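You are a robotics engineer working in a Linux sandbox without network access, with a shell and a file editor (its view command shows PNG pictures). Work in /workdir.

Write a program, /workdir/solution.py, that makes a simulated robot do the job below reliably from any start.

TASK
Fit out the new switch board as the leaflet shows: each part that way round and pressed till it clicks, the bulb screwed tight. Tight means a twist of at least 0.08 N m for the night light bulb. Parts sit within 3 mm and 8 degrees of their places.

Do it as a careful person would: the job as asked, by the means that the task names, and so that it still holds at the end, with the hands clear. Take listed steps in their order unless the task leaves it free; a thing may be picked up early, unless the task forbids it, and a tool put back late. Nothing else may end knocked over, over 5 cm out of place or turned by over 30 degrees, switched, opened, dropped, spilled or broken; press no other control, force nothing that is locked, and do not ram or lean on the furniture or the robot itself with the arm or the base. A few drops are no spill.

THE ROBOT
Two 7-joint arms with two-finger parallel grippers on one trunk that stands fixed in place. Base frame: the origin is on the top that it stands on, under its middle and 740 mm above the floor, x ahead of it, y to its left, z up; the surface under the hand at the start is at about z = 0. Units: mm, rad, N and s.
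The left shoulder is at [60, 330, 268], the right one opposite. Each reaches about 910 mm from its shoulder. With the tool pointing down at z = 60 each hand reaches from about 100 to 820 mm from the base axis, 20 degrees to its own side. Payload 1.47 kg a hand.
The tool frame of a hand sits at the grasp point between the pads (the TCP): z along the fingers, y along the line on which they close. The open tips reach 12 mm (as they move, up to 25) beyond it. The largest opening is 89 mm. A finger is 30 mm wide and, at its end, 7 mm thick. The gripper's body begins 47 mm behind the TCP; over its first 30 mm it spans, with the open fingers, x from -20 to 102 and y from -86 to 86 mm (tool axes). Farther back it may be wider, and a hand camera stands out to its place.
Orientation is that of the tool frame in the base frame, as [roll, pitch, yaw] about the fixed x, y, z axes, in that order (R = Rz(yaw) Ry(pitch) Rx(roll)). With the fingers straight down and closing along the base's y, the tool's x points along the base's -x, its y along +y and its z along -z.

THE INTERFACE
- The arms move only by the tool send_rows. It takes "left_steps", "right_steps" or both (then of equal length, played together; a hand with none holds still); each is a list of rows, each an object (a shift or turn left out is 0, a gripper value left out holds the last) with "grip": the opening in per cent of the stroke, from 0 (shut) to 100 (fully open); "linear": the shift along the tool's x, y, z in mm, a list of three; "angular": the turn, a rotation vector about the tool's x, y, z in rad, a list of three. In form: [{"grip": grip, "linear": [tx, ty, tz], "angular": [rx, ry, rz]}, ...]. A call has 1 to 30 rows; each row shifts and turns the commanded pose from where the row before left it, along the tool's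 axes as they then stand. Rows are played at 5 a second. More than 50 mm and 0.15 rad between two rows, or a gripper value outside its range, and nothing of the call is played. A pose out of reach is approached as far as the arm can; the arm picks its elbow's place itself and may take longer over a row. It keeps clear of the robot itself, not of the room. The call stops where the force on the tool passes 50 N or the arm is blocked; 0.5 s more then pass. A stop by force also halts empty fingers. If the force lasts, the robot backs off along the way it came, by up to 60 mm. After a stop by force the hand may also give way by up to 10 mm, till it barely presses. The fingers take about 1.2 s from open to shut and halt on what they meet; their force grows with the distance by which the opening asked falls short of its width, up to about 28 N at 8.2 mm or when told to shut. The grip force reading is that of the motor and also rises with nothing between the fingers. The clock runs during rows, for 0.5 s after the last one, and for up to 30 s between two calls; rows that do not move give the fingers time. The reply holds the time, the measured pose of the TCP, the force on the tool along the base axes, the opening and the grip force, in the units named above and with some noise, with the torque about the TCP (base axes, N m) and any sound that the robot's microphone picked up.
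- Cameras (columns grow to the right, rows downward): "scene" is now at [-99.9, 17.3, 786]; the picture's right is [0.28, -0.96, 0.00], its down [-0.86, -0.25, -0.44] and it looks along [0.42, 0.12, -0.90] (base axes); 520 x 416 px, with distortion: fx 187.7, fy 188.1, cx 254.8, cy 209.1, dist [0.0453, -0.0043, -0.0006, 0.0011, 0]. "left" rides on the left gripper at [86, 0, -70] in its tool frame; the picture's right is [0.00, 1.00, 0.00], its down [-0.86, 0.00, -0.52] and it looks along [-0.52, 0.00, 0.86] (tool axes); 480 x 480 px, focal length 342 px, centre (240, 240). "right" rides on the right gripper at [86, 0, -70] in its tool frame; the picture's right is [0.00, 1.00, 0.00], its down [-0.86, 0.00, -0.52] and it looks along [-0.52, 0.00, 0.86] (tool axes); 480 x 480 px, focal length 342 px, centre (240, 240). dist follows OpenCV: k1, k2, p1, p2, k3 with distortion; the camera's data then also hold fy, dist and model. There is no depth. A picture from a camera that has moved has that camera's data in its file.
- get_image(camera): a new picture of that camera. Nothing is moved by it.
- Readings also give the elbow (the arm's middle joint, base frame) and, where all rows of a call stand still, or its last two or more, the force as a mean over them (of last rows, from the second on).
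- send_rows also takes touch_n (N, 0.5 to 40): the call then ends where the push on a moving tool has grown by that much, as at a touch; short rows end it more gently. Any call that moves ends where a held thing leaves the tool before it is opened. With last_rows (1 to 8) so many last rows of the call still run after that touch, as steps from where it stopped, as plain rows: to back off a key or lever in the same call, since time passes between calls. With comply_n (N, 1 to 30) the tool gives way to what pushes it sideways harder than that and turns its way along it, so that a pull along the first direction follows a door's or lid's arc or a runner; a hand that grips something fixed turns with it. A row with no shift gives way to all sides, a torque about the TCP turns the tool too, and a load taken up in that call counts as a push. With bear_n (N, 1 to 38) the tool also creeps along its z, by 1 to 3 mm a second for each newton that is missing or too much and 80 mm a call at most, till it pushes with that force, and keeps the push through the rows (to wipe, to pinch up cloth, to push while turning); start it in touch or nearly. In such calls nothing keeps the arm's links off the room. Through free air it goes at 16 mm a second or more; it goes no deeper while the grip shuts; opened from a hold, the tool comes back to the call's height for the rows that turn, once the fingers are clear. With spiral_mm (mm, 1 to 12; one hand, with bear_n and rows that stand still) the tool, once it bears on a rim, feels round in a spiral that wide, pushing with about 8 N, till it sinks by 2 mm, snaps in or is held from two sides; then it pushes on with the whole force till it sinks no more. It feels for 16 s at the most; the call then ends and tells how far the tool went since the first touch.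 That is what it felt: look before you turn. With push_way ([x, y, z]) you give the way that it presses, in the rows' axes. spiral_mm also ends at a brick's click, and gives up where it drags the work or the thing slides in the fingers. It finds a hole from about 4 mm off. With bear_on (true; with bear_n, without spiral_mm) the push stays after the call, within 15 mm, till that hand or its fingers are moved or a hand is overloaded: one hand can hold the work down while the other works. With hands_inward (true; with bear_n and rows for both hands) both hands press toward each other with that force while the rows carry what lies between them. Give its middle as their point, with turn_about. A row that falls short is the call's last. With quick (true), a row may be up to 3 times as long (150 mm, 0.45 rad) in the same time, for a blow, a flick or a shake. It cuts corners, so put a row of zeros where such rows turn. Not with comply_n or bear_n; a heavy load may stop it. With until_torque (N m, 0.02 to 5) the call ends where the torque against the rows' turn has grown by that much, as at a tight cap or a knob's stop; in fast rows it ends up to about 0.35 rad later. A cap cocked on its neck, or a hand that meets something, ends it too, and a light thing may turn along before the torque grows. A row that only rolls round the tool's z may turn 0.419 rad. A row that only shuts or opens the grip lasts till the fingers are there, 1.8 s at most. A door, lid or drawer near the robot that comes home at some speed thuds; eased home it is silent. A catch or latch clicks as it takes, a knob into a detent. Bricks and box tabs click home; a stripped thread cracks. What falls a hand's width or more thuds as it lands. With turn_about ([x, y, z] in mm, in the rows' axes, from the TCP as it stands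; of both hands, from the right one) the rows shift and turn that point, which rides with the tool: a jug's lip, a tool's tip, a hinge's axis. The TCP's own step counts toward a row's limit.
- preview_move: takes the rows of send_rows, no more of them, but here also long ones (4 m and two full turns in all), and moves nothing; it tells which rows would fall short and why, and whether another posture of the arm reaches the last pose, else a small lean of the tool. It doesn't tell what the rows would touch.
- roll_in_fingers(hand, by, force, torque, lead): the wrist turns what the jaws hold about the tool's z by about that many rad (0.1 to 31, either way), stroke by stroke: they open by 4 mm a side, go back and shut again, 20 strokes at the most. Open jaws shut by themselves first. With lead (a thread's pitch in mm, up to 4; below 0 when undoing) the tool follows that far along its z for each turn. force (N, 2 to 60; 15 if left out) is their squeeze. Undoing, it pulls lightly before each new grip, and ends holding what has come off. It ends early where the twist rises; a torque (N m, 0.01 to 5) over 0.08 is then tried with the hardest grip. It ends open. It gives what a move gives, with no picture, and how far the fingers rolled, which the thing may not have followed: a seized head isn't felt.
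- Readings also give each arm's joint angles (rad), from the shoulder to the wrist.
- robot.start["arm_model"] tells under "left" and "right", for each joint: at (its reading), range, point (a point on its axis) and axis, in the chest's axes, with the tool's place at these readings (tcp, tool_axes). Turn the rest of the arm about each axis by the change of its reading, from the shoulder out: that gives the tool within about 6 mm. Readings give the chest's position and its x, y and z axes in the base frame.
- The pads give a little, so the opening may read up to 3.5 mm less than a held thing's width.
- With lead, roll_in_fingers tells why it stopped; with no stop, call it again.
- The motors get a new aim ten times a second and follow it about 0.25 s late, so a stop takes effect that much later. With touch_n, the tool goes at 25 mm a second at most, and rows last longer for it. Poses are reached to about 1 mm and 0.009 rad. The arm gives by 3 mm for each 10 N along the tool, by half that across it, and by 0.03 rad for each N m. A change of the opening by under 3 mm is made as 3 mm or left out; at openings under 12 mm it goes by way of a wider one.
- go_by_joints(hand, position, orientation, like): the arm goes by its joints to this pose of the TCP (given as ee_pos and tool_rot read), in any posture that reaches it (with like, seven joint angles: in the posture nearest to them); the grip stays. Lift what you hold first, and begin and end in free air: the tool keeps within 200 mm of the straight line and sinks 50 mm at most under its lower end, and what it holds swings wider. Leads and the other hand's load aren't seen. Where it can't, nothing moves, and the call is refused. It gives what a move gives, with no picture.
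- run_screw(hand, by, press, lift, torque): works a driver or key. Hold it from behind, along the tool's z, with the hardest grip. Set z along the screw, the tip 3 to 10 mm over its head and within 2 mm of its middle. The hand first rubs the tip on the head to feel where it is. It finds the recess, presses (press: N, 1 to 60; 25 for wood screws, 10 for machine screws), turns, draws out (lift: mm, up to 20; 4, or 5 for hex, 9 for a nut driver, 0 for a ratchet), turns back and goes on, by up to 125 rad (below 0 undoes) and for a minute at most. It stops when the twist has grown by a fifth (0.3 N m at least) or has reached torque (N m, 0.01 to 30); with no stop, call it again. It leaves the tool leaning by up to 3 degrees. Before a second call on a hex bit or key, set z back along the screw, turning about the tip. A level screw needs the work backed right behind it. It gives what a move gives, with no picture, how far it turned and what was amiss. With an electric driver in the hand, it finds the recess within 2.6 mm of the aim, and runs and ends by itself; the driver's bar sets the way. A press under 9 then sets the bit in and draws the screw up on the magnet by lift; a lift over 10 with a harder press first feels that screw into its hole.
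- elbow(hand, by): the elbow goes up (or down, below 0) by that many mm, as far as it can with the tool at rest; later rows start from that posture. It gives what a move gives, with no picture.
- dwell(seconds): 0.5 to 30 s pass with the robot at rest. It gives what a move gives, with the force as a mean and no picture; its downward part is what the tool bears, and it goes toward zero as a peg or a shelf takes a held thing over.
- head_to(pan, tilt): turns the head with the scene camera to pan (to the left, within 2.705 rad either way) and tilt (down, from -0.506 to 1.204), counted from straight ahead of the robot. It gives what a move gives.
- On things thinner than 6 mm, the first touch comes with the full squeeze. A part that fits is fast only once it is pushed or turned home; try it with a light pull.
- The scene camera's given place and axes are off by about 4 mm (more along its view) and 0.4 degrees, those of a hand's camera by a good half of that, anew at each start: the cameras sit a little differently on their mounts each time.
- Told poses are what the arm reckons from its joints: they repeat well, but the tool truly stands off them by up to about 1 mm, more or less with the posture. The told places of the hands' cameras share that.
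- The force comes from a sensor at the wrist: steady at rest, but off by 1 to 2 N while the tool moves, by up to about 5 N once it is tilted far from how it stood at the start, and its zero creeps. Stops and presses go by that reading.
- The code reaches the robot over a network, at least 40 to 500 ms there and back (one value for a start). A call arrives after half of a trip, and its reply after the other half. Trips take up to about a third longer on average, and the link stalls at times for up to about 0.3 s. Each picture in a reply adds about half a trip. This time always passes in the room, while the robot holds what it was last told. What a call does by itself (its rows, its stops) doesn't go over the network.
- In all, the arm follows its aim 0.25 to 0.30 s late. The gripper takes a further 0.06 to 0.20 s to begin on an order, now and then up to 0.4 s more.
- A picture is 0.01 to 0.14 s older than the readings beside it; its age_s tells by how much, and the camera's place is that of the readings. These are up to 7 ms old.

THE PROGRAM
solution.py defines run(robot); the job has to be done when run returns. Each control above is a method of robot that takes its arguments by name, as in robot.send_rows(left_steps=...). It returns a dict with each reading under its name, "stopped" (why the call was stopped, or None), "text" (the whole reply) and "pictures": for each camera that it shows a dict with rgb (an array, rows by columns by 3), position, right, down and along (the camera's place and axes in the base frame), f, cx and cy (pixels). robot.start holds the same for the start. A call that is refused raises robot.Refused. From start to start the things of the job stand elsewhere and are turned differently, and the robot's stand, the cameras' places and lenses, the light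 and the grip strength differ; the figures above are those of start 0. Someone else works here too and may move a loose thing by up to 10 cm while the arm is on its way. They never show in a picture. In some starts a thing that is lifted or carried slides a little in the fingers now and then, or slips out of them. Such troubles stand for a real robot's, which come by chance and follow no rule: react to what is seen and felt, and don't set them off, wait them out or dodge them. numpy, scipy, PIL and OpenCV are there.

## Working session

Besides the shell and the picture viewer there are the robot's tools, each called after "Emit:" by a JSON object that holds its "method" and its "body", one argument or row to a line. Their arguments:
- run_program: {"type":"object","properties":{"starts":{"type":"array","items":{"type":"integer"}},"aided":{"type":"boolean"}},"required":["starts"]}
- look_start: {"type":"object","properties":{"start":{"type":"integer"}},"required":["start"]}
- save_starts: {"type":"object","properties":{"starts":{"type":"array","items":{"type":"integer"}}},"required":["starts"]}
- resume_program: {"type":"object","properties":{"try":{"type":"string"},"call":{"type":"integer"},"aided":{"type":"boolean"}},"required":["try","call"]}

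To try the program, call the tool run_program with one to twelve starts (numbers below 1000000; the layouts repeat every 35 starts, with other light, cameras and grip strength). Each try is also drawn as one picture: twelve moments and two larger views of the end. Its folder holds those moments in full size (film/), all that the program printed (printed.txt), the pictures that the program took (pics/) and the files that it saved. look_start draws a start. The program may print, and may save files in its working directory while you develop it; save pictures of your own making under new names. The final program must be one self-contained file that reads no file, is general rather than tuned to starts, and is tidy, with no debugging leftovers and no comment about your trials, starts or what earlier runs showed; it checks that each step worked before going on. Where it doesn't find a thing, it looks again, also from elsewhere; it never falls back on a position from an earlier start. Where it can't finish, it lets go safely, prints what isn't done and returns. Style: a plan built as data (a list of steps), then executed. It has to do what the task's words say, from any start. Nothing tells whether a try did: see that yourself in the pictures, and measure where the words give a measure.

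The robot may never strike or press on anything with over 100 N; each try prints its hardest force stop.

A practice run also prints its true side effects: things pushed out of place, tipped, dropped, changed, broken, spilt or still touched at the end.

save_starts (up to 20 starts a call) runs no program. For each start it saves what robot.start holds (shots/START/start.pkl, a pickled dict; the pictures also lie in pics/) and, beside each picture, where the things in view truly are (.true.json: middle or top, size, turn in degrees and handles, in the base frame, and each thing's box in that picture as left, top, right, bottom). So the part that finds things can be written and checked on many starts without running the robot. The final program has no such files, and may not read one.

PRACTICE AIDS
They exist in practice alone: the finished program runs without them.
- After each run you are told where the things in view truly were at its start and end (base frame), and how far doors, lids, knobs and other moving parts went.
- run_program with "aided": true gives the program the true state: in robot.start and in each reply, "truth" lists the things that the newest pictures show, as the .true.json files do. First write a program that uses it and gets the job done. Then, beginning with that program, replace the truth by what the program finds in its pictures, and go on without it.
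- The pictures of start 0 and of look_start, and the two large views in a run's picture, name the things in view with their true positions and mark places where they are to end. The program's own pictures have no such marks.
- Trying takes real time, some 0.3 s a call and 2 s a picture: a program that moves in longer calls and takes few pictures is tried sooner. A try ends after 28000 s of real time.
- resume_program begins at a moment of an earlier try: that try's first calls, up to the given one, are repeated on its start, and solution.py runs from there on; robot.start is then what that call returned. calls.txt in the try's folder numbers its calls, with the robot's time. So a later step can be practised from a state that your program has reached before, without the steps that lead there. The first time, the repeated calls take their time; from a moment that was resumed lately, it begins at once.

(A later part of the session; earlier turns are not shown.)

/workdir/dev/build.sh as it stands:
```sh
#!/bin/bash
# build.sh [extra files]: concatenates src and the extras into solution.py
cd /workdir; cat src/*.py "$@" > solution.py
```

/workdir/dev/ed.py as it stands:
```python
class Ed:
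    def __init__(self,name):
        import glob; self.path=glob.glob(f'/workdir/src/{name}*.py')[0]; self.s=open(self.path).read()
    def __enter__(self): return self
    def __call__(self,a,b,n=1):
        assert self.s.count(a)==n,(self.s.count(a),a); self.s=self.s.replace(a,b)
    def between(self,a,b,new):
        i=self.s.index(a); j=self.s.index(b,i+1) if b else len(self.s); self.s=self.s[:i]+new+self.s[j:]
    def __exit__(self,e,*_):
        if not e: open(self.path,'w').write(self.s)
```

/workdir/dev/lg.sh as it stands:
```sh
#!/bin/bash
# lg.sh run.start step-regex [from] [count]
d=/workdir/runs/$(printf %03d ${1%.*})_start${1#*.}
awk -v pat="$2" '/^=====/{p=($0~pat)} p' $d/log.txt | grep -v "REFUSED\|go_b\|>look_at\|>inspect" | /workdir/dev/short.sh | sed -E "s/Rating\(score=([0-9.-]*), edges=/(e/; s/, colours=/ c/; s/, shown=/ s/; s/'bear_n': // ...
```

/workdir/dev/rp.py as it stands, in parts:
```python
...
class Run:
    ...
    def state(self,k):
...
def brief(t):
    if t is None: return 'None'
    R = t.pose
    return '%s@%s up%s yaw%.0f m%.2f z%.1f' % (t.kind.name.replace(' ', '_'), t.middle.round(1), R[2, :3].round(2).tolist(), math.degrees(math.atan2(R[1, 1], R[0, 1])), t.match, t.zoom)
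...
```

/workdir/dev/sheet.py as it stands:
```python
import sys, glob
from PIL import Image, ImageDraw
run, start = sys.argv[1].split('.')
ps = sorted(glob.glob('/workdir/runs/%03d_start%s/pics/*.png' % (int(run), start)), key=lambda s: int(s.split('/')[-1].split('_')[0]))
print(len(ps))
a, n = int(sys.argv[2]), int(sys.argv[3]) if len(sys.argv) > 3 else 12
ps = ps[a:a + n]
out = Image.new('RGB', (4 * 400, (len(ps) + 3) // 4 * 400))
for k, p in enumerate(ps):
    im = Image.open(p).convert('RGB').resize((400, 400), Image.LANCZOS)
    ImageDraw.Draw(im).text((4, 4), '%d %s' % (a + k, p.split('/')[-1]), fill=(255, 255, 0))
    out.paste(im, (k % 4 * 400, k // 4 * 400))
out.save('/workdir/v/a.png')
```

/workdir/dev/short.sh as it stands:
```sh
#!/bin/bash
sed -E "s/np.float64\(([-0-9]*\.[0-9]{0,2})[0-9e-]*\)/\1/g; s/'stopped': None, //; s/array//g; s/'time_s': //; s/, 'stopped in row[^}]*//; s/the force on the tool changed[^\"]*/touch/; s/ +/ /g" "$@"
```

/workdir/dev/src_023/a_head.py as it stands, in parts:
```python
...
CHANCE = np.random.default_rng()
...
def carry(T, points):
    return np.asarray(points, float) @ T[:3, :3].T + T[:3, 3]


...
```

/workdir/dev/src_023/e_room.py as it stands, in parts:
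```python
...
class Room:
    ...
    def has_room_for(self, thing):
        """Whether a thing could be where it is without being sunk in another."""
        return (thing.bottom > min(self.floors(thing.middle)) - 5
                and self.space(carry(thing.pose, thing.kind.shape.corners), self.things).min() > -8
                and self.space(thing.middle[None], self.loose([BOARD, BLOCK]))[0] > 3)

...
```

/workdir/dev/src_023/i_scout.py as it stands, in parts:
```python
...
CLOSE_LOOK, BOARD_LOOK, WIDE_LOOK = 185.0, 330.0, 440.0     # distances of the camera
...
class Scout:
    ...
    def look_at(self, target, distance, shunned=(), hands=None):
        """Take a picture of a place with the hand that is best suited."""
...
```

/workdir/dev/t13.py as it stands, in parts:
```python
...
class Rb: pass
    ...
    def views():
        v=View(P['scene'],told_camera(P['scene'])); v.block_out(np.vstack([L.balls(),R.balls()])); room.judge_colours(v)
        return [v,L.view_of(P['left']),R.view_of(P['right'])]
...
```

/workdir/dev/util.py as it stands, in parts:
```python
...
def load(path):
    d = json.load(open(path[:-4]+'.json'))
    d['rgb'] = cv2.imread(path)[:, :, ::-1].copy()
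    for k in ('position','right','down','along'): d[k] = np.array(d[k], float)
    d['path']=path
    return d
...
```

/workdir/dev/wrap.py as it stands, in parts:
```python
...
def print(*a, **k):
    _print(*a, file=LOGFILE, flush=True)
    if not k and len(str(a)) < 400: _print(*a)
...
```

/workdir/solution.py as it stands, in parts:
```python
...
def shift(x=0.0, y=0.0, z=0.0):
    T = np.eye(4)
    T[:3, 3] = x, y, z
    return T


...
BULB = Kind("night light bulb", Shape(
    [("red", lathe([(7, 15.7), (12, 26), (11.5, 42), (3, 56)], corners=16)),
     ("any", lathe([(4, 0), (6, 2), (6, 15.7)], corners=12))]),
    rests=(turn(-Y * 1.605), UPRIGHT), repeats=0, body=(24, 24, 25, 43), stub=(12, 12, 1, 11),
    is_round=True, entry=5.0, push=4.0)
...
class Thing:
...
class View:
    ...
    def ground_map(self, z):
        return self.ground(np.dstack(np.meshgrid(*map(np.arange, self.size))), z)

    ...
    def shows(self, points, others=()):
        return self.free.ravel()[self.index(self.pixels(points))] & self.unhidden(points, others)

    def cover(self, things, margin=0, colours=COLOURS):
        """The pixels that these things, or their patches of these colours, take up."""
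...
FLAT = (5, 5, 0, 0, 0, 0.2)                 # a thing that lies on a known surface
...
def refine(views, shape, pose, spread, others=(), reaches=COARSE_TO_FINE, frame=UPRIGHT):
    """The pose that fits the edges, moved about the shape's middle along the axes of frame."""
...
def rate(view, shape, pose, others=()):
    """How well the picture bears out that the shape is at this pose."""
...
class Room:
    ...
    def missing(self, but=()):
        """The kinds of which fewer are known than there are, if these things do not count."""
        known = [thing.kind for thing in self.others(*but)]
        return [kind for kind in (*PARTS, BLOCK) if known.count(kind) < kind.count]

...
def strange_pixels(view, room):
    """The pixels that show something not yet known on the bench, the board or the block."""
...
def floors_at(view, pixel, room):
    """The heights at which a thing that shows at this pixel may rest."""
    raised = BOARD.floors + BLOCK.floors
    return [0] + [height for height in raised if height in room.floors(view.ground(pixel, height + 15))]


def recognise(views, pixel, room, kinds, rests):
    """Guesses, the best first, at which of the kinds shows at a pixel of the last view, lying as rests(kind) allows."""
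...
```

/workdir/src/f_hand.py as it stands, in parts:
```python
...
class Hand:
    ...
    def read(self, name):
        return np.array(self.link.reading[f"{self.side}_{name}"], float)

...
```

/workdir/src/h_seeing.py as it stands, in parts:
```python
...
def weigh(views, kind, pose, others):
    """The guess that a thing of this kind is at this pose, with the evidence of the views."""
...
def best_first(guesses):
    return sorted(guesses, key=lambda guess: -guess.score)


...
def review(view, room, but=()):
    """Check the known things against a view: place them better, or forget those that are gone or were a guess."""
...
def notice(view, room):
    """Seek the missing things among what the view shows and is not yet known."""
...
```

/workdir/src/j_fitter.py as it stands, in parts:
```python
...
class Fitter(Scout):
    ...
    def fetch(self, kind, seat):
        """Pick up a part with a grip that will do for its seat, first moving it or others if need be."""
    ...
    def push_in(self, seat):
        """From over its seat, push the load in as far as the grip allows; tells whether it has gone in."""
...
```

View /workdir/v/a.png

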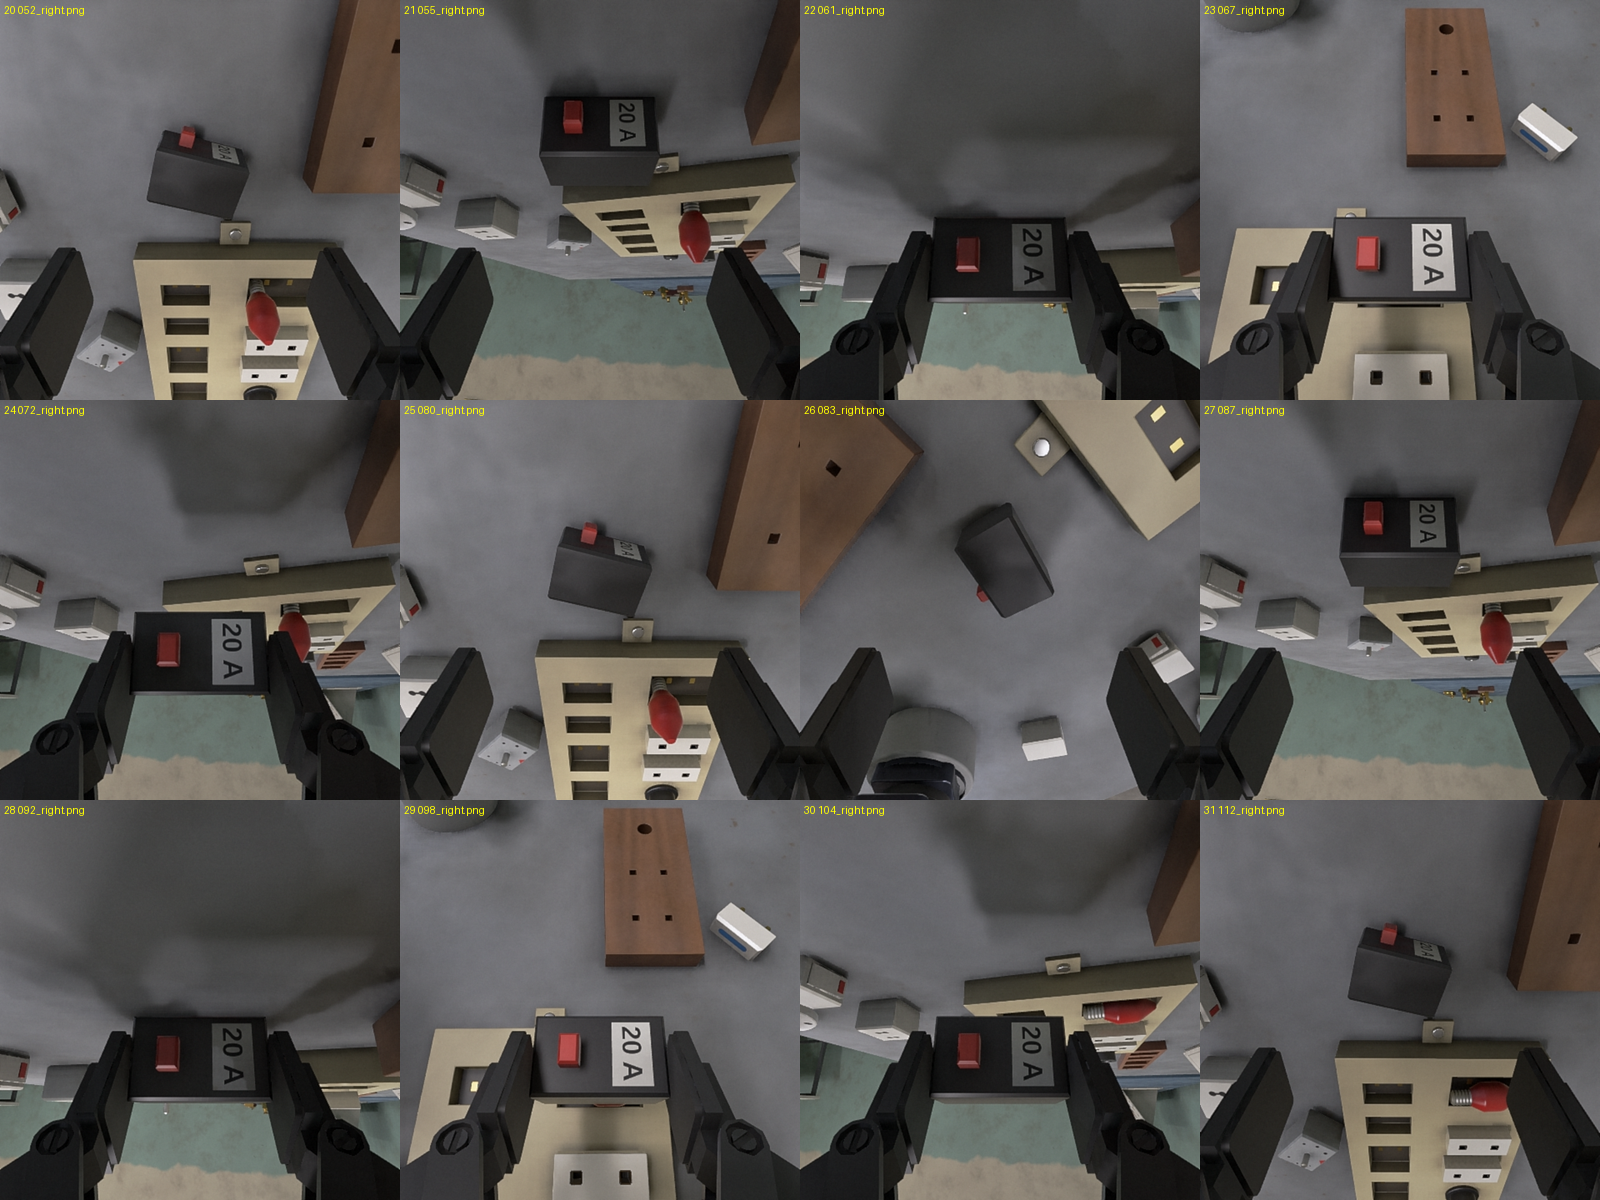

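```bash
cd /workdir && cat dev/lib.py | head -60; cat runs/025_start2133/pics/052_right.json; cat dev/only.py; ls runs/016_start33; grep -n "bulb" runs/016_start33/log.txt | head -5
```

```text
import glob, glob as _g, pickle, json, time, os, sys
for _f in sorted(_g.glob('/workdir/src/*.py')):
    exec(compile(open(_f).read(), _f, 'exec'))
sys.path.insert(0,'/workdir/dev')
from util import load, save, tile, plane, rect
np.set_printoptions(precision=2, suppress=True, linewidth=170)
def overlay(view, things, sc=2, crop=None, size=None, gamma=1.0, label=None, dots=True):
    im=cv2.resize(view.rgb,None,fx=sc,fy=sc,interpolation=cv2.INTER_CUBIC)
    if gamma!=1: im=(255*(im/255.)**gamma).astype(np.uint8)
    for t in things:
        P,a,w=edge_samples(view,t.kind.shape,t.pose,[o for o in things if o is not t])
        if dots:
          for u in (view.pixels(P)+.5)*sc-.5:
            if abs(u).max()<1e4: cv2.circle(im,tuple((u*16).astype(int)),12,(0,255,0),-1,cv2.LINE_AA,4)
        if crop is None:
            u=(view.pixels(t.middle)*sc)
            if abs(u).max()<1e4: cv2.putText(im,t.kind.name[:6]+t.kind.name[-2:]+' %.2f'%t.match,tuple(u.astype(int)+[10,-15]),0,.45,(255,255,0),1)
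    if crop is not None:
        c=(view.pixels(crop)+.5)*sc
        im=cv2.getRectSubPix(im,(size,size),tuple(map(float,np.round(c)+.5)))
    if label:
        for k,l in enumerate(str(label).split('\n')): cv2.putText(im,l,(3,14+15*k),0,.45,(255,255,0),1)
    return im
def mkview(d, corr=np.zeros(6)):
    v=View(d,told_camera(d)@nudge(corr))
    if 'dist' not in d:
        tool=told_camera(d)@inverse(CAMERA)
        v.screens=[Thing(fingers(88.8),tool)]
    G=v.ground_map(0); bench=v.free&(np.hypot(G[...,0]-330,G[...,1])<520)&~v.cover(v.screens,3)
    v.sort_colours(bench,np.median(v.log[bench] if bench.sum()>1000 else v.log.reshape(-1,3),0))
    return v
def yaw_of(T): return math.degrees(math.atan2(T[1,0],T[0,0]))
STARTS=[s for s in range(35) if s!=23]
def start(s): return pickle.load(open(f'/workdir/shots/{s}/start.pkl','rb'))
def truth(s): return json.load(open(f'/workdir/shots/{s}/pics/000_scene.true.json'))['things']

say=print
def twist(T): return '%s %sdeg' % (T[:3, 3].round(1), np.degrees(rotation_vector(T)).round(1))
{"position": [154.1, -17.0, 185.9], "right": [0.7055, 0.7088, 0.0011], "down": [0.6083, -0.6063, 0.5123], "along": [0.3638, -0.3607, -0.8589], "f": 341.8, "cx": 240.0, "cy": 240.0, "age_s": 0.03}PLAN[2:] = [FITTING[6], FITTING[8], FITTING[9]]; DROPS[FAN] = 0
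calls.txt
film
film.png
log.pkl
log.txt
pics
printed.txt
solution.py
start.pkl
29:     + night_light_bulb@[ 325.4 -114.2   28. ] up[0.0, 0.0, 1.0] yaw91 m0.89 z0.7
55: >inspect night_light_bulb@[ 328.  -120.3   28. ] up[0.0, 0.0, 1.0] yaw85 m0.59 z1.0
59:   identify 79 night_light_bulb@[ 327.8 -118.9   28. ] up[0.0, 0.0, 1.0] yaw84 m0.70 z1.6
60: <inspect night_light_bulb@[ 327.8 -118.9   28. ] up[0.0, 0.0, 1.0] yaw84 m0.70 z1.6 
61: >set_aside night_light_bulb@[ 327.8 -118.9   28. ] up[0.0, 0.0, 1.0] yaw84 m0.70 z1.6
```

```bash
cd /workdir && sed -n 1,250p src/c_vision.py
```

```text
# ---------------------------------------------------------------------------- pictures

def told_camera(picture):
    return axes(np.array(picture["down"]), picture["along"], picture["position"])


def blur(image, sigma):
    return cv2.GaussianBlur(image, (0, 0), sigma)


def grown(mask, margin):
    """The mask with so many pixels added all round, or taken away if the number is negative."""
    kernel = cv2.getStructuringElement(cv2.MORPH_ELLIPSE, (2 * abs(margin) + 1,) * 2)
    return (cv2.dilate if margin > 0 else cv2.erode)(mask.astype(np.uint8), kernel) > 0


def ramp(value, no, yes):
    """-1 where the value says no, 1 where it says yes."""
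    return np.clip(2 * (value - no) / (yes - no) - 1, -1, 1)


class View:
    """A picture with its camera, worked up into maps of edges and colours."""

    def __init__(self, picture, pose):
        self.rgb = np.ascontiguousarray(picture["rgb"], np.uint8)
        self.pose = pose
        self.focal = np.array([picture["f"], picture.get("fy", picture["f"])])
        self.centre = np.array([picture["cx"], picture["cy"]]) - 0.5
        self.bulge = picture["dist"][:2] if picture.get("dist") is not None else None
        self.size = np.array(self.rgb.shape[1::-1])
        self.free = np.zeros(self.rgb.shape[:2], bool)      # where the robot is not in the way
        self.free[3:-9, 3:-3] = True
        self.screens = []                                   # things close to the lens
        self.light = blur((self.rgb.astype(np.float32) / 255) ** 2.2, 0.6)
        self.log = np.log(blur(self.rgb.astype(np.float32), 0.8) + 14)
        dx, dy = (cv2.Sobel(self.log, cv2.CV_32F, *order, scale=1 / 8) for order in ((1, 0), (0, 1)))
        xx, yy, xy = ((a * b) @ np.full(3, 1 / 3, np.float32) for a, b in ((dx, dx), (dy, dy), (dx, dy)))
        self.contrast = np.sqrt(xx + yy)
        self.faint = max(0.022, 3 * float(np.median(self.contrast[::3, ::3])))
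        self._grain = {0: np.dstack([xx - yy, 2 * xy]) / (xx + yy + self.faint ** 2)[..., None]}
        self.colours = None

    @property
    def eye(self):
        return self.pose[:3, 3]

    def zoom(self, point):
        return self.focal[0] / max(np.linalg.norm(point - self.eye), 1.0)

    def project(self, local):
        """Pixels of points given in the camera's frame."""
        flat = local[..., :2] / np.maximum(local[..., 2:], 1.0)
        if self.bulge is not None:
            r2 = np.minimum(np.sum(flat ** 2, -1, keepdims=True), 4.0)
            flat = flat * (1 + self.bulge[0] * r2 + self.bulge[1] * r2 ** 2)
        return flat * self.focal + self.centre

    def pixels(self, points):
        return self.project((points - self.eye) @ self.pose[:3, :3])

    def index(self, pixels):
        """Flat indices of pixels; those outside the picture fall on its rim, which is never free."""
        u = np.clip(pixels[..., 0] + 0.5, 0, self.size[0] - 1).astype(np.intp)
        v = np.clip(pixels[..., 1] + 0.5, 0, self.size[1] - 1).astype(np.intp)
        return v * self.size[0] + u

    def rays(self, pixels):
        flat = bent = (pixels - self.centre) / self.focal
        for _ in range(0 if self.bulge is None else 4):
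            r2 = np.sum(flat ** 2, -1, keepdims=True)
            flat = bent / (1 + self.bulge[0] * r2 + self.bulge[1] * r2 ** 2)
        return flat @ self.pose[:3, :2].T + self.pose[:3, 2]

    def ground(self, pixels, z):
        """The points at height z that these pixels show."""
        rays = self.rays(pixels)
        return self.eye + rays * (z - self.eye[2]) / np.minimum(rays[..., 2:], -1e-3)

    def ground_map(self, z):
        return self.ground(np.dstack(np.meshgrid(*map(np.arange, self.size))), z)

    def unhidden(self, points, others=()):
        clear = np.ones(len(points), bool)
        for thing in (*self.screens, *others):
            sight, offset = unit(points - self.eye), thing.middle - self.eye
            near = offset @ offset - (sight @ offset) ** 2 < (thing.kind.shape.radius + 3) ** 2
            if near.any():
                clear[near] &= ~thing.hides(points[near], self.eye, 0.0 if thing in self.screens else 1.0)
        return clear

    def shows(self, points, others=()):
        return self.free.ravel()[self.index(self.pixels(points))] & self.unhidden(points, others)

    def cover(self, things, margin=0, colours=COLOURS):
        """The pixels that these things, or their patches of these colours, take up."""
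        mask = np.zeros(self.free.shape, np.uint8)
        for thing in things:
            for colour, patch in thing.kind.shape.patches:
                local = carry(inverse(self.pose) @ thing.pose, patch)
                ahead = local[:, 2] > 10
                if colour in colours and ahead.any():
                    a, b = local[ahead, None], local[None, ~ahead]
                    cuts = a + (b - a) * (a[..., 2:] - 10) / (a[..., 2:] - b[..., 2:])
                    pixels = self.project(np.vstack([local[ahead], cuts.reshape(-1, 3)]))
                    cv2.fillConvexPoly(mask, cv2.convexHull(pixels.round().astype(np.int32)), 1)
        return grown(mask, margin)

    def block_out(self, balls):
        """Mark the pixels that these balls take up as not free."""
        grid = np.dstack(np.meshgrid(*(np.arange(1.5, n, 4) for n in self.size)))
        rays = unit(self.rays(grid)).astype(np.float32)
        offsets = balls[:, :3] - self.eye
        limit = np.sqrt(np.maximum(np.sum(offsets ** 2, 1) - (balls[:, 3] + 10) ** 2, 1))
        hit = (rays @ offsets.T.astype(np.float32) > limit).any(-1).astype(np.uint8)
        self.free &= cv2.resize(hit, tuple(map(int, self.size))) == 0

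    def grain(self, sigma):
        """The edges as vectors at twice their angle, smeared over so many pixels."""
        level = round(2 * math.log2(max(sigma, 0.7) / 0.7))
        if level not in self._grain:
            sigma = 0.7 * 2 ** (level / 2)
            self._grain[level] = blur(self._grain[0], sigma) * math.hypot(1, sigma / 2.2)
        return self._grain[level].reshape(-1, 2)

    def sort_colours(self, bench, bench_colour):
        """Rate every pixel for each colour, as against the bare bench nearby."""
        red, green, blue = cv2.split(self.log - bench_colour.astype(np.float32))
        self.redness, self.yellowness = a, b = red - green, green - blue
        shade = (red + green + blue) / 3
        bare = (bench & (abs(shade) < 0.3) & (abs(a) < 0.05) & (abs(b) < 0.06))[::8, ::8].astype(np.float32)
        nearby = blur(shade[::8, ::8] * bare, 5) / (blur(bare, 5) + 0.02)
        self.shade = shade = shade - cv2.resize(nearby, tuple(map(int, self.size)))
        plain = np.minimum(ramp(abs(a), 0.16, 0.08), ramp(abs(b - 0.04), 0.24, 0.14))
        every = np.minimum.reduce
        maps = {
            "any": np.zeros_like(shade),
            "white": every([plain, ramp(shade, 0.1, 0.35)]),
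            "white side": every([plain, ramp(shade, -0.8, -0.4),
                                 0.6 * np.maximum(ramp(b, 0, 0.07), ramp(shade, 0, 0.3))]),
            "grey": every([plain, (ramp(shade, -0.7, -0.3) + ramp(shade, 0.07, 0.18)) / 2, ramp(b, 0.1, 0.03)]),
            "grey side": every([plain, ramp(shade, -1.0, -0.6), 0.3 * ramp(abs(shade), 0, 0.15)]),
            "black": every([plain, ramp(shade, 0.25, -0.4)]),
            "black side": every([plain, ramp(shade, -0.15, -0.55)]),
            "red": every([ramp(a, 0.05, 0.3), ramp(a - 2 * b, -0.15, 0.15)]),
            "brown": every([ramp(a, 0.1, 0.25), ramp(b, 0.03, 0.14), ramp(a, 0.9, 0.6)]),
            "brass": ramp(b, 0.05, 0.25),
            "blue": ramp(a + b, 0.0, -0.3),
            "beige": every([ramp(b, 0.07, 0.15), ramp(a - b, 0.05, -0.05), ramp(shade, -0.7, -0.3)]),
            "spot": ramp(shade - cv2.dilate(shade, np.ones((15, 15), np.uint8)), 0.0, -0.3),
        }
        maps["spot"] = np.maximum(maps["spot"], ramp(shade, 0.2, -0.3))
        self.colours = (np.array([maps[name] for name in COLOURS]) * self.free).reshape(len(COLOURS), -1)

    def colour(self, name):
        return self.colours[COLOURS.index(name)].reshape(self.free.shape)

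    def find_edges(self, pixels, across, reach):
        """Offset and contrast of the likeliest edge on a short line through each pixel."""
        offsets = np.arange(-reach - 1, reach + 1.01, 0.5)
        line = (pixels[:, None] + across[:, None] * offsets[:, None]).astype(np.float32)
        aside = (across[:, None, ::-1] * [1.2, -1.2]).astype(np.float32)
        light = sum(cv2.remap(self.light, line + k * aside, None, cv2.INTER_CUBIC,
                              borderMode=cv2.BORDER_REPLICATE) for k in (-1, 0, 1)) / 3
        slope = np.linalg.norm(light[:, 2:] - light[:, :-2], axis=-1)
        contrast = slope / (2.2 * np.linalg.norm(light[:, 1:-1], axis=-1) + 0.04)
        peak = (slope[:, 1:-1] >= slope[:, 2:]) & (slope[:, 1:-1] >= slope[:, :-2])
        merit = peak * np.sqrt(contrast[:, 1:-1]) * np.exp(-(offsets[2:-2] / reach) ** 2)
        row, k = np.arange(len(pixels)), merit.argmax(1) + 1
        before, at, after = slope[row, k - 1], slope[row, k], slope[row, k + 1]
        fine = np.clip(0.25 * (before - after) / (before - 2 * at + after - 1e-9), -0.5, 0.5)
        return offsets[k + 1] + fine, contrast[row, k] * peak[row, k - 1]


# ---------------------------------------------------------------------------- fitting shapes

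TELLING = np.array([3.0 if name in ("red", "blue", "brass") else 1.0 for name in COLOURS])
SIDE_OF = np.array([COLOURS.index(name + " side") if name + " side" in COLOURS else k
                    for k, name in enumerate(COLOURS)])


def edge_samples(view, shape, pose, others):
    """Points of the shape's edges that show, their normals in the picture, and their weights."""
    seen, weight = shape.edges_seen(carry(inverse(pose), view.eye))
    points = carry(pose, shape.edge[seen])
    step = view.pixels(points + shape.way[seen] @ pose[:3, :3].T) - view.pixels(points)
    weight = weight * np.minimum(np.linalg.norm(step, axis=1) / view.zoom(carry(pose, shape.middle)), 1)
    keep = view.unhidden(points, others)
    return points[keep], unit(step[keep, ::-1] * [1, -1]), weight[keep]


def face_samples(view, shape, pose, others):
    """Points of the shape's faces that show, their colours, and their weights."""
    seen, area = shape.faces_seen(carry(inverse(pose), view.eye))
    points, colour = carry(pose, shape.face[seen]), shape.colour[seen]
    weight = area / 8 * np.where(colour == shape.colour[0], 1, TELLING[colour]) * (colour > 0)
    colour = np.where(shape.normal[seen] @ pose[2, :3] < 0.6, SIDE_OF[colour], colour)
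    keep = view.unhidden(points, others)
    return points[keep], colour[keep], weight[keep]


def scan(views, shape, poses, shifts, step, others=()):
    """Try every pose at every shift; gives (score, pose) for the best shift of each, best first."""
    found = []
    shifts = shifts[:, None].astype(np.float32)
    for pose in poses:
        score = np.zeros(len(shifts))
        for view in views:
            points, across, weight = (a[::2] for a in edge_samples(view, shape, pose, others))
            index = view.index(view.pixels(points + shifts))
            wanted = np.column_stack([across[:, 0] ** 2 - across[:, 1] ** 2, 2 * across[:, 0] * across[:, 1]])
            grain = view.grain(0.6 * step * view.zoom(carry(pose, shape.middle)))[index]
            agree = grain[..., 0] * wanted[:, 0] + grain[..., 1] * wanted[:, 1]
            score += ((agree - 0.3) * view.free.ravel()[index]) @ weight * 2
            if isinstance(shape, Shape):
                points, colour, weight = face_samples(view, shape, pose, others)
                score += view.colours[colour, view.index(view.pixels(points + shifts))] @ weight
        best = score.argmax()
        found.append((score[best], shift(*shifts[best, 0]) @ pose))
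    return sorted(found, key=lambda entry: -entry[0])


def disc(radius, step, a=X, b=Y):
    """Shifts on a grid within a circle in the plane of a and b."""
    ticks = np.arange(-int(radius / step), int(radius / step) + 1) * step
    return np.array([u * a + v * b for u in ticks for v in ticks if math.hypot(u, v) <= radius + step / 2])


def adjust(views, shape, place, spread, reaches, others=()):
    """Fit unknowns, zero at first and about as large as spread, to the edges in the views.

    place(x, view) gives the poses of the shape and of the camera for the unknowns x.
    """
    spread = np.asarray(spread, float)
    x = np.zeros(len(spread))
    for reach in reaches:
        normal, right = np.eye(len(x)), -x
        for view in views:
            pose, view.pose = place(x * spread, view)
            points, across, weight = edge_samples(view, shape, pose, others)
            if len(points) < 4:
                continue
            pixels, own = view.pixels(points), carry(inverse(pose), points)
            offset, contrast = view.find_edges(pixels, across, reach)
            weight = weight / weight.max() * view.free.ravel()[view.index(pixels)]
            weight *= contrast ** 2 / (contrast ** 2 + (2 * view.faint) ** 2)
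            weight *= 1 / (1 + (offset / (0.3 * reach)) ** 2) / (0.4 * reach) ** 2
            slopes = np.zeros((len(points), len(x)))
            for k in np.flatnonzero(spread):
                moved, camera = place((x + 0.01 * np.eye(len(x))[k]) * spread, view)
```

```bash
cd /workdir && cp solution.py dev/final_024.py && echo "PLAN[2:] = FITTING[:1]; ATTEMPTS = 3" > dev/only.py && dev/build.sh dev/wrap.py dev/only.py && sed -n 250,340p src/c_vision.py
```

```text
                moved, camera = place((x + 0.01 * np.eye(len(x))[k]) * spread, view)
                slopes[:, k] = np.sum((view.project(carry(inverse(camera) @ moved, own)) - pixels) * across, 1) / 0.01
            normal += slopes.T @ (slopes * weight[:, None])
            right = right + slopes.T @ (offset * weight)
        x = x + np.linalg.solve(normal, right)
    for view in views:
        view.pose = place(x * spread, view)[1]
    return x * spread


FLAT = (5, 5, 0, 0, 0, 0.2)                 # a thing that lies on a known surface
TUMBLED = (5, 5, 5, 0.2, 0.2, 0.2)
COARSE_TO_FINE = (5, 5, 3.5, 3.5, 2.5, 2, 1.5, 1.5)


def refine(views, shape, pose, spread, others=(), reaches=COARSE_TO_FINE, frame=UPRIGHT):
    """The pose that fits the edges, moved about the shape's middle along the axes of frame."""
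    pivot = frame.copy()
    pivot[:3, 3] = carry(pose, shape.middle)
    rest = inverse(pivot) @ pose
    x = adjust(views, shape, lambda x, view: (pivot @ nudge(x) @ rest, view.pose), spread, reaches, others)
    return pivot @ nudge(x) @ rest


@dataclass
class Rating:
    score: float        # the weight of evidence
    edges: float        # the share of the edges that are there
    colours: float      # how well the colours agree, -1 to 1
    shown: float        # the share of the shape that is in sight

    @property
    def match(self):
        return min(0.65 * self.edges + 0.35 * self.colours, 1.3 * self.edges)


def edges_found(view, shape, pose, others=()):
    """How much of the shape's edges the picture has in the right places, and how much of them is in sight."""
    points, across, length = edge_samples(view, shape, pose, others)
    if len(points) < 4:
        return 0.0, 1.0
    pixels = view.pixels(points)
    length = length * view.free.ravel()[view.index(pixels)]
    offset, contrast = view.find_edges(pixels, across, 2.0)
    return (contrast ** 2 / (contrast ** 2 + view.faint ** 2) * np.exp(-(offset / 1.5) ** 2)) @ length, length.sum() + 1


def rate(view, shape, pose, others=()):
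    """How well the picture bears out that the shape is at this pose."""
    whole = shape.faces_seen(carry(inverse(pose), view.eye))[0]
    points, colour, area = face_samples(view, shape, pose, others)
    index = view.index(view.pixels(points))
    free = view.free.ravel()[index]
    colours = view.colours[colour, index] @ area
    edges, length = edges_found(view, shape, pose, others)
    return Rating(1.5 * (edges - 0.4 * length) + colours, edges / length, colours / (area @ free + 1),
                  free.sum() / max(len(whole), 1))


def markings(view, thing, others):
    """The points on a thing's faces at which the picture has an edge, and the edges' normals in the picture.

    Faces that are seen at a grazing angle mirror the room and are left out.
    """
    shape, back = thing.kind.shape, inverse(thing.pose)
    pixels = np.argwhere(view.cover([thing], 2) & view.free & (view.contrast > view.faint))[:, ::-1]
    pixels = np.vstack([pixels, view.pixels(thing.middle).round()])
    grain = view.grain(0)[view.index(pixels)]
    angle = np.arctan2(grain[:, 1], grain[:, 0]) / 2
    across = np.column_stack([np.cos(angle), np.sin(angle)])
    offset, contrast = view.find_edges(pixels, across, 1.5)
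    eye, far = carry(back, view.eye), carry(back, view.eye + 500 * view.rays(pixels + across * offset[:, None]))
    share = np.minimum(shape.meets(far, eye, 0.6), 1)
    points = eye + (far - eye) * share[:, None]
    keep = (abs(offset) <= 0.5) & (contrast > 1.5 * view.faint) & (share < 1) & (shape.facing(points, eye, 0.6) > 0.35)
    points = carry(thing.pose, points)
    keep = np.flatnonzero(keep & view.unhidden(points, others))[::3]
    return points[keep], across[keep]


def imprint(view, thing, others):
    """An outline, in a thing's frame, of its edges just as the picture shows them, and of its markings."""
    back, plane = inverse(thing.pose), view.pose[:3, :2].T
    points, across, _ = edge_samples(view, thing.kind.shape, thing.pose, ())
    offset, contrast = view.find_edges(view.pixels(points), across, 2.0)
    points += across @ plane * (offset * (contrast > 1.5 * view.faint) / view.zoom(thing.middle))[:, None]
    if thing.kind is not BULB:
        points, across = map(np.vstack, zip((points, across), markings(view, thing, others)))
    return Outline(carry(back, points), (across[:, ::-1] * (1, -1)) @ plane @ back[:3, :3].T)
```

Emit:
{"method": "run_program", "body": {
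  "starts": [2133],
  "aided": true
}}

```text
start 2133: the program ran to its end; ended at 280 s after 131 calls; force stops 0; side effects: none; picture: runs/026_start2133/film.png
truly, at the start (base frame, mm): small circuit breaker middle [209.0, -74.0, 17.0], turned 131.0 degrees; fuse carrier middle [99.0, 146.0, 10.0], turned -130.0 degrees; fuse carrier middle [336.0, 80.0, 10.0], turned -93.0 degrees; switch module middle [121.0, -201.0, 12.0], turned 40.0 degrees; switch module middle [13.0, -119.0, 12.0], turned -168.0 degrees; socket module middle [188.0, -258.0, 15.0], turned -47.0 degrees; fan speed module middle [281.0, -271.0, 21.0], turned -86.0 degrees; face frame middle [643.0, -301.0, 8.0], turned -42.0 degrees; fan speed knob middle [506.0, -334.0, 9.0], turned -144.0 degrees; night light bulb middle [323.0, -118.0, 38.0], turned 170.0 degrees; switch board leaflet middle [629.0, -11.0, 133.0], turned -53.0 degrees; parts block middle [240.0, 57.0, 12.0], turned -45.0 degrees
truly, at the end (base frame, mm): small circuit breaker middle [321.0, -440.0, 24.0], turned -120.0 degrees; fuse carrier middle [99.0, 146.0, 10.0], turned -130.0 degrees; fuse carrier middle [336.0, 80.0, 10.0], turned -93.0 degrees; switch module middle [121.0, -201.0, 12.0], turned 40.0 degrees; switch module middle [13.0, -119.0, 12.0], turned -168.0 degrees; socket module middle [188.0, -258.0, 15.0], turned -47.0 degrees; fan speed module middle [281.0, -271.0, 21.0], turned -86.0 degrees; face frame middle [643.0, -301.0, 8.0], turned -42.0 degrees; fan speed knob middle [506.0, -334.0, 9.0], turned -144.0 degrees; night light bulb middle [323.0, -118.0, 38.0], turned 170.0 degrees
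fit the circuit breaker: the circuit breaker met something over its seat
fit the circuit breaker: the circuit breaker met something over its seat
fit the circuit breaker: the circuit breaker met something over its seat
FAILED fit the circuit breaker
The switch board is fitted out.
```

```bash
cd /workdir && cp dev/final_024.py solution.py && cd dev && cat > t41.py <<'EOF'
from rp import *
r = Run(26)
for k in range(6, 24):
    f, v = r.state(k)
    if r.log[k-1]['camera'] == 'scene' or f.hand.load: continue
    room = f.room
    P = np.array([323, -118, 38.])
    if not v.shows(P[None]).all(): continue
    T = shift(323, -118, 10)
    T = refine([v], BULB.shape, T, FLAT, room.things)
    R = rate(v, BULB.shape, T, room.things)
    sp = strange_pixels(v, room)
    zoom = v.focal[0] / np.linalg.norm(v.ground_map(15) - v.eye, axis=-1)
    depth = cv2.distanceTransform(sp.astype(np.uint8), cv2.DIST_L2, 3) / zoom * v.cover([Thing(BULB, T)], 4)
    row, col = np.unravel_index(depth.argmax(), depth.shape)
    px = np.array([col, row])
    g = recognise([v], px, room, [BULB], all_rests)
    print(k, 'e%.2f c%.2f m%.2f' % (R.edges, R.colours, R.match), 'depth %.1f' % depth.max(), floors_at(v, px, room), [x.name[:6] for x in room.missing()], [(round(x.score), brief(x.thing)) for x in g[:1]])
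EOF
python3 t41.py
```

```text
6 e0.93 c0.93 m0.93 depth 15.9 [0, 10.0, 22.0, 36, 42] ['circui', 'fuse c', 'switch', 'socket', 'fan sp', 'face f', 'fan sp', 'night ', 'parts '] []
8 e0.93 c0.98 m0.95 depth 15.5 [0, 10.0, 22.0, 36, 42] ['fuse c', 'switch', 'night '] []
9 e0.91 c0.84 m0.89 depth 17.1 [0, 10.0, 22.0, 36, 42] ['fuse c', 'switch', 'night '] [(52, 'night_light_bulb@[ 325.6 -117.7   34. ] up[1.0, 0.0, -0.03] yaw76 m0.41 z0.5')]
10 e0.91 c0.94 m0.92 depth 20.5 [0, 10.0, 22.0, 36, 42] ['fuse c', 'switch', 'night '] []
13 e0.87 c0.88 m0.87 depth 15.2 [0, 10.0, 22.0, 36, 42] ['night '] [(123, 'night_light_bulb@[ 324.  -128.3   48. ] up[1.0, 0.0, -0.03] yaw-7 m0.72 z0.4')]
17 e0.93 c0.91 m0.93 depth 17.8 [0, 10.0, 22.0, 36, 42] ['night '] [(56, 'night_light_bulb@[ 299.8 -121.5   48. ] up[1.0, 0.0, -0.03] yaw-176 m0.49 z0.4')]
18 e0.90 c0.92 m0.90 depth 15.0 [0, 10.0, 22.0, 36, 42] ['night '] []
19 e0.89 c0.93 m0.90 depth 5.7 [0, 10.0, 22.0] ['night '] []
23 e0.90 c0.89 m0.89 depth 14.6 [0, 10.0, 22.0, 36, 42] ['night '] [(86, 'night_light_bulb@[ 327.6 -124.4   48. ] up[1.0, 0.0, -0.03] yaw36 m0.61 z1.4')]
```

```bash
cd /workdir/dev && cat > e_tmp.py <<'EOF'
from ed import Ed
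with Ed('h_') as e:
    e('''def recognise(views, pixel, room, kinds, rests):''', '''def on_floor(view, thing, floor):
    """The pose at which a thing would show in the same place if it rested at this height."""
    sight = thing.middle - view.eye
    return shift(*sight * (floor - thing.bottom) / sight[2]) @ thing.pose


def recognise(views, pixel, room, kinds, rests):''')
    e('''    view, others, rough = views[-1], room.things, []
''', '''    view, others, rough = views[-1], room.things, []
    floors = floors_at(view, pixel, room)
''')
    e('''                            for floor in floors_at(view, pixel, room)])''', '''                            for floor in floors])''')
    e('''    return best_first(guess for guess in guesses if room.has_room_for(guess.thing))
''', '''    for thing, floor in itertools.product([guess.thing for guess in best_first(guesses)[:4]], floors):
        if abs(floor - thing.bottom) > 3:
            pose = refine(views, thing.kind.shape, on_floor(view, thing, floor), FLAT, others)
            guesses.append(weigh(views, thing.kind, pose, others))
    return best_first(guess for guess in guesses if room.has_room_for(guess.thing))
''')
with Ed('i_') as e:
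    e('''    def troubled(self, place):''', '''    def look_for_obstacle(self, place):
        """See whether a part lies, unknown so far, at a place where something seems to be in the way."""
        room = self.room
        view = self.look_at(place, (CLOSE_LOOK + BOARD_LOOK) / 2, [place + 100 * Z + CHANCE.normal(0, 30, 3)])
        review(view, room)
        room.lost_at = place * (1, 1, 0)
        notice(view, room)

    def troubled(self, place):''')
with Ed('j_') as e:
    e('''        self.imprint = None     # how the load looked when it was gripped
''', '''        self.imprint = None     # how the load looked when it was gripped
        self.balked = False     # whether the last load got to its seat but not into it
''')
    e('''        thing = self.fetch(kind, seat)
''', '''        if self.balked:
            self.balked = False
            self.look_for_obstacle(carry(self.room.board.pose @ seat, kind.entry * Z))
        thing = self.fetch(kind, seat)
''')
    e('''        for _ in range(2):
            if self.push_in(seat):
''', '''        self.balked = True
        for _ in range(2):
            if self.push_in(seat):
                self.balked = False
''')
EOF
python3 e_tmp.py; python3 t41.py | sed 's/depth.*\] \[(/ [(/'
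cat > t42.py <<'EOF'
import glob, pickle, collections, numpy as np
Z = collections.defaultdict(list)
for d in sorted(glob.glob('/workdir/runs/023_*') + glob.glob('/workdir/runs/019_*')):
    log = pickle.load(open(d + '/log.pkl', 'rb'))
    t = log[-1]['truth']
    t = t['things'] if isinstance(t, dict) else t
    for x in t: Z[x['name']].append(x['middle'][2])
for k, v in Z.items(): print(k, sorted(collections.Counter(v).items()))
print(t[0])
EOF
python3 t42.py
```

```text
6 e0.93 c0.93 m0.93  [(137, 'night_light_bulb@[ 321.2 -124.1   50. ] up[0.0, 0.0, 1.0] yaw96 m0.87 z0.8')]
8 e0.93 c0.98 m0.95  [(143, 'night_light_bulb@[ 319.8 -124.2   50. ] up[0.0, 0.0, 1.0] yaw84 m0.89 z0.8')]
9 e0.91 c0.84 m0.89  [(165, 'night_light_bulb@[ 325.2 -119.3   38. ] up[0.0, 0.0, 1.0] yaw102 m0.89 z0.5')]
10 e0.91 c0.94 m0.92  [(142, 'night_light_bulb@[ 329.1 -113.2   50. ] up[0.0, 0.0, 1.0] yaw78 m0.88 z0.8')]
13 e0.87 c0.88 m0.87  [(169, 'night_light_bulb@[ 325.8 -121.8   38. ] up[0.0, 0.0, 1.0] yaw96 m0.88 z0.4')]
17 e0.93 c0.91 m0.93  [(138, 'night_light_bulb@[ 320.  -119.1   38. ] up[0.0, 0.0, 1.0] yaw95 m0.89 z0.4')]
18 e0.90 c0.92 m0.90  [(171, 'night_light_bulb@[ 320.8 -118.4   38. ] up[0.0, 0.0, 1.0] yaw104 m0.90 z1.2')]
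19 e0.89 c0.93 m0.90  [(144, 'night_light_bulb@[ 318.3 -114.1   38. ] up[0.0, 0.0, 1.0] yaw96 m0.79 z1.3')]
23 e0.90 c0.89 m0.89  [(170, 'night_light_bulb@[ 322.1 -117.    38. ] up[0.0, 0.0, 1.0] yaw84 m0.91 z1.2')]Traceback (most recent call last):
  File "/workdir/dev/t42.py", line 7, in <module>
    for x in t: Z[x['name']].append(x['middle'][2])
                                    ~^^^^^^^^^^
KeyError: 'middle'
```

```bash
cd /workdir/dev && python3 - <<'EOF'
import pickle
t = pickle.load(open('/workdir/runs/023_start1050/log.pkl', 'rb'))[-1]['truth']
print(str(t)[:400])
EOF
grep -n "socket" ../runs/023_start1050/log.txt | head -3; ./lg.sh 23.1050 socket 2>/dev/null | cut -c1-170 | tail -22; grep -h "HEARD" ../runs/023_*/log.txt | sed 's/.*HEARD//' | cut -c1-80 | sort | uniq -c | sort -rn | head
```

```text
[{'name': 'small circuit breaker', 'centre': [462.0, 228.0, 34.0], 'size': [34.0, 56.0, 47.0], 'yaw': -134.0, 'tilt': 0, 'foot_top_z': [10.0, 57.0]}, {'name': 'fuse carrier', 'centre': [390.0, 156.0, 41.0], 'size': [20.0, 48.0, 34.0], 'yaw': -135.0, 'tilt': 0, 'foot_top_z': [24.0, 58.0]}, {'name': 'fuse carrier', 'centre': [423.0, 189.0, 41.0], 'size': [20.0, 48.0, 34.0], 'yaw': -135.0, 'tilt': 1,
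22:     + socket_module@[316.  396.1  15. ] up[0.0, 0.0, 1.0] yaw139 m0.81 z0.7
329:===== fit the socket module
330: >inspect socket_module@[315.3 395.5  15. ] up[0.0, 0.0, 1.0] yaw139 m0.77 z0.7
 #173 t303 l 2 [317.8 398.6 105.8] F [ 0.2 0.2 -0.5] w 40.2 
 #175 pic43 left cpu0
 agree 0.78 0.78 [ 0. 0. -0.] [-0. -0. 0.]deg 562
 <see_hold [0. 0. 0.] [0. 0. 0.]deg
 refit board e0.84 c0.82 s0.40
 <see_seat [ 0.1 0.2 -0.1] [0. 0. 0.1]deg
 #176 t308 l 2 {'touch_n': 6.0} [337. 217.3 73.2] F [ 0.1 0.3 -0.2] w 40.2 
 #177 pic44 left cpu0
 agree 0.81 0.82 [0.4 0. 0.1] [ 0. -0.1 0. ]deg 562
 <see_hold [0. 0. 0.] [0. 0. 0.]deg
 refit board e0.82 c0.65 s0.31
 <see_seat [-0.1 -0.5 0.1] [0. 0. 0.]deg
 #178 t309 l 1 {'touch_n': 6.0} [337.2 217.3 68.2] F [ 0.1 0.3 -0.3] w 40.2 
 #179 t311 l 6 {8} [337.1 216.8 60. ] F [-2.5 0.2 5.7] w 40.2 
 #180 t312 l 6 {8} [337.1 216.8 59.5] F [-3. 0.5 7.6] w 40.2 
 entered [-0.5 0.4 5.7] [ 0.1 -0.1 -0.1]deg
 entered [-0.5 0.4 5.7] [ 0.1 -0.1 -0.1]deg
 #181 t314 l 6 {16} [337. 216.8 58. ] F [-1.9 0. 12.1] w 40.2 
 entered [-0.6 0.2 4.2] [-0.2 -0.1 -0.1]deg
 #182 t316 l 6 {24} [337.1 216.8 53.6] F [-2.6 1.9 22.4] w 40.2 HEARD snap 
 #183 t318 l 1 {'grip': 61} [337.1 216.8 53.5] F [0.1 0.3 0.2] w 53.8 
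 #184 t319 l 3 [332.7 217.7 107.1] F [0. 0.5 0. ] w 53.8 
    108  snap  
      1  thud STOP stopped (left hand): the held thing left the tool; the commanded pose
```

```bash
cd /workdir/dev && sed -i "s/x\['middle'\]\[2\]/(x['foot_top_z'][0], x['centre'][2], x['tilt'])/; /^print(t\[0\])/d" t42.py && python3 t42.py | cut -c1-300; python3 - <<'EOF'
import glob,re
for f in sorted(glob.glob('/workdir/runs/023_*/log.txt'))[:6]:
    L=open(f).read().split('\n')
    out=[]
    for i,l in enumerate(L):
        if 'HEARD snap' in l:
            m=re.search(r"bear_n': (\d+).*F \[\s*\S+\s+\S+\s+(\S+?)\s*\] w (\S+)",l)
            out.append(m.groups() if m else l[:90])
    print(' '.join('/'.join(o) if isinstance(o,tuple) else o for o in out))
EOF
```

```text
small circuit breaker [((10.0, 34.0, 0), 23)]
fuse carrier [((24.0, 41.0, 0), 17), ((24.0, 41.0, 1), 29)]
switch module [((10.0, 27.0, 0), 11), ((10.0, 27.0, 1), 25), ((10.0, 27.0, 2), 1), ((10.0, 28.0, 1), 1), ((10.0, 28.0, 2), 5), ((11.0, 28.0, 1), 3)]
socket module [((10.0, 25.0, 0), 20), ((10.0, 25.0, 1), 2), ((10.0, 26.0, 2), 1)]
fan speed module [((10.0, 30.0, 0), 1), ((10.0, 31.0, 0), 22)]
face frame [((22.0, 30.0, 0), 23)]
fan speed knob [((41.0, 49.0, 0), 23)]
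night light bulb [((-3.0, 12.0, 92), 1), ((26.0, 54.0, 0), 22)]
switch board leaflet [((0.0, 133.0, 0), 22)]
parts block [((0.0, 12.0, 0), 23)]
30/28.3/56.2 24/24.3/48.0 24/23.7/48.0 24/25./40.2 24/22.1/40.2 24/22.4/40.2 30/30.5/46.0 30/28.7/56.2 24/23.1/0.0
24/21.2/56.1 24/22.3/48.0 24/20.9/48.0 24/21.5/39.9 24/16.3/39.9 24/22./39.9 30/28.4/39.9 32/31.8/0.0 24/22./0.0
32/30./0.0 24/23./48.1 24/21.3/48.1 24/26.1/40.0 24/25.7/40.0 30/28.8/40.0 30/28.5/40.0 30/27.9/55.9 32/31.2/0.0
24/20.8/55.9 24/24.4/47.9 24/25.9/47.9 30/27.7/39.9 30/28.4/39.9 24/19.3/39.9 24/23.9/39.9 24/23.4/55.9 32/33.5/0.0
30/28.6/56.0 24/22.3/47.9 24/20.9/47.9 24/24.1/24.1 24/21.4/39.9 24/24.2/39.9 24/25./39.9 24/24.3/56.0 16/14.4/25.5
24/18.8/56.1 24/25.4/48.1 24/21.4/48.1 24/20.2/39.9 24/22.8/39.9 24/22.3/46.0 24/21.5/46.0 30/27.6/56.1 24/22.7/0.0
```

```bash
cd /workdir && python3 - <<'EOF'
import glob, json
ps = sorted(glob.glob('/workdir/runs/025_start2131/pics/*.json'), key=lambda s: int(s.split('/')[-1].split('_')[0]))
print(' '.join('%d:%s@%d,%d,%d' % (k, p.split('/')[-1][:3], *json.load(open(p))['position']) for k, p in enumerate(ps) if k > 40))
EOF
python3 dev/sheet.py 25.2131 50 12
```

```text
41:202@540,475,163 42:209@534,476,179 43:211@591,475,96 44:217@591,477,35 45:221@322,271,222 46:223@322,272,180 47:236@166,108,182 48:241@209,85,165 49:246@208,84,103 50:250@371,177,175 51:253@372,177,133 52:267@153,-99,188 53:272@150,-142,137 54:277@150,-142,76 55:283@331,124,148 56:285@331,124,105 57:299@181,-33,251 58:301@232,-73,169 59:306@233,-73,106 60:310@256,207,191 61:313@254,206,156 62:326@128,210,190 63:330@218,120,138 64:335@217,118,76 65:340@349,192,179 66:342@350,191,133 67:348@350,191,118 68:354@313,263,214 69:363@733,516,179 70:366@751,494,161 71:371@751,493,100 72:375@420,590,161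 73:382@439,590,179 74:385@395,591,108 75:390@395,590,47 76:396@299,108,243 77:398@299,109,193 78:402@299,107,182 79:409@353,72,216 80:419@376,95,207 81:421@200,228,319
82
```

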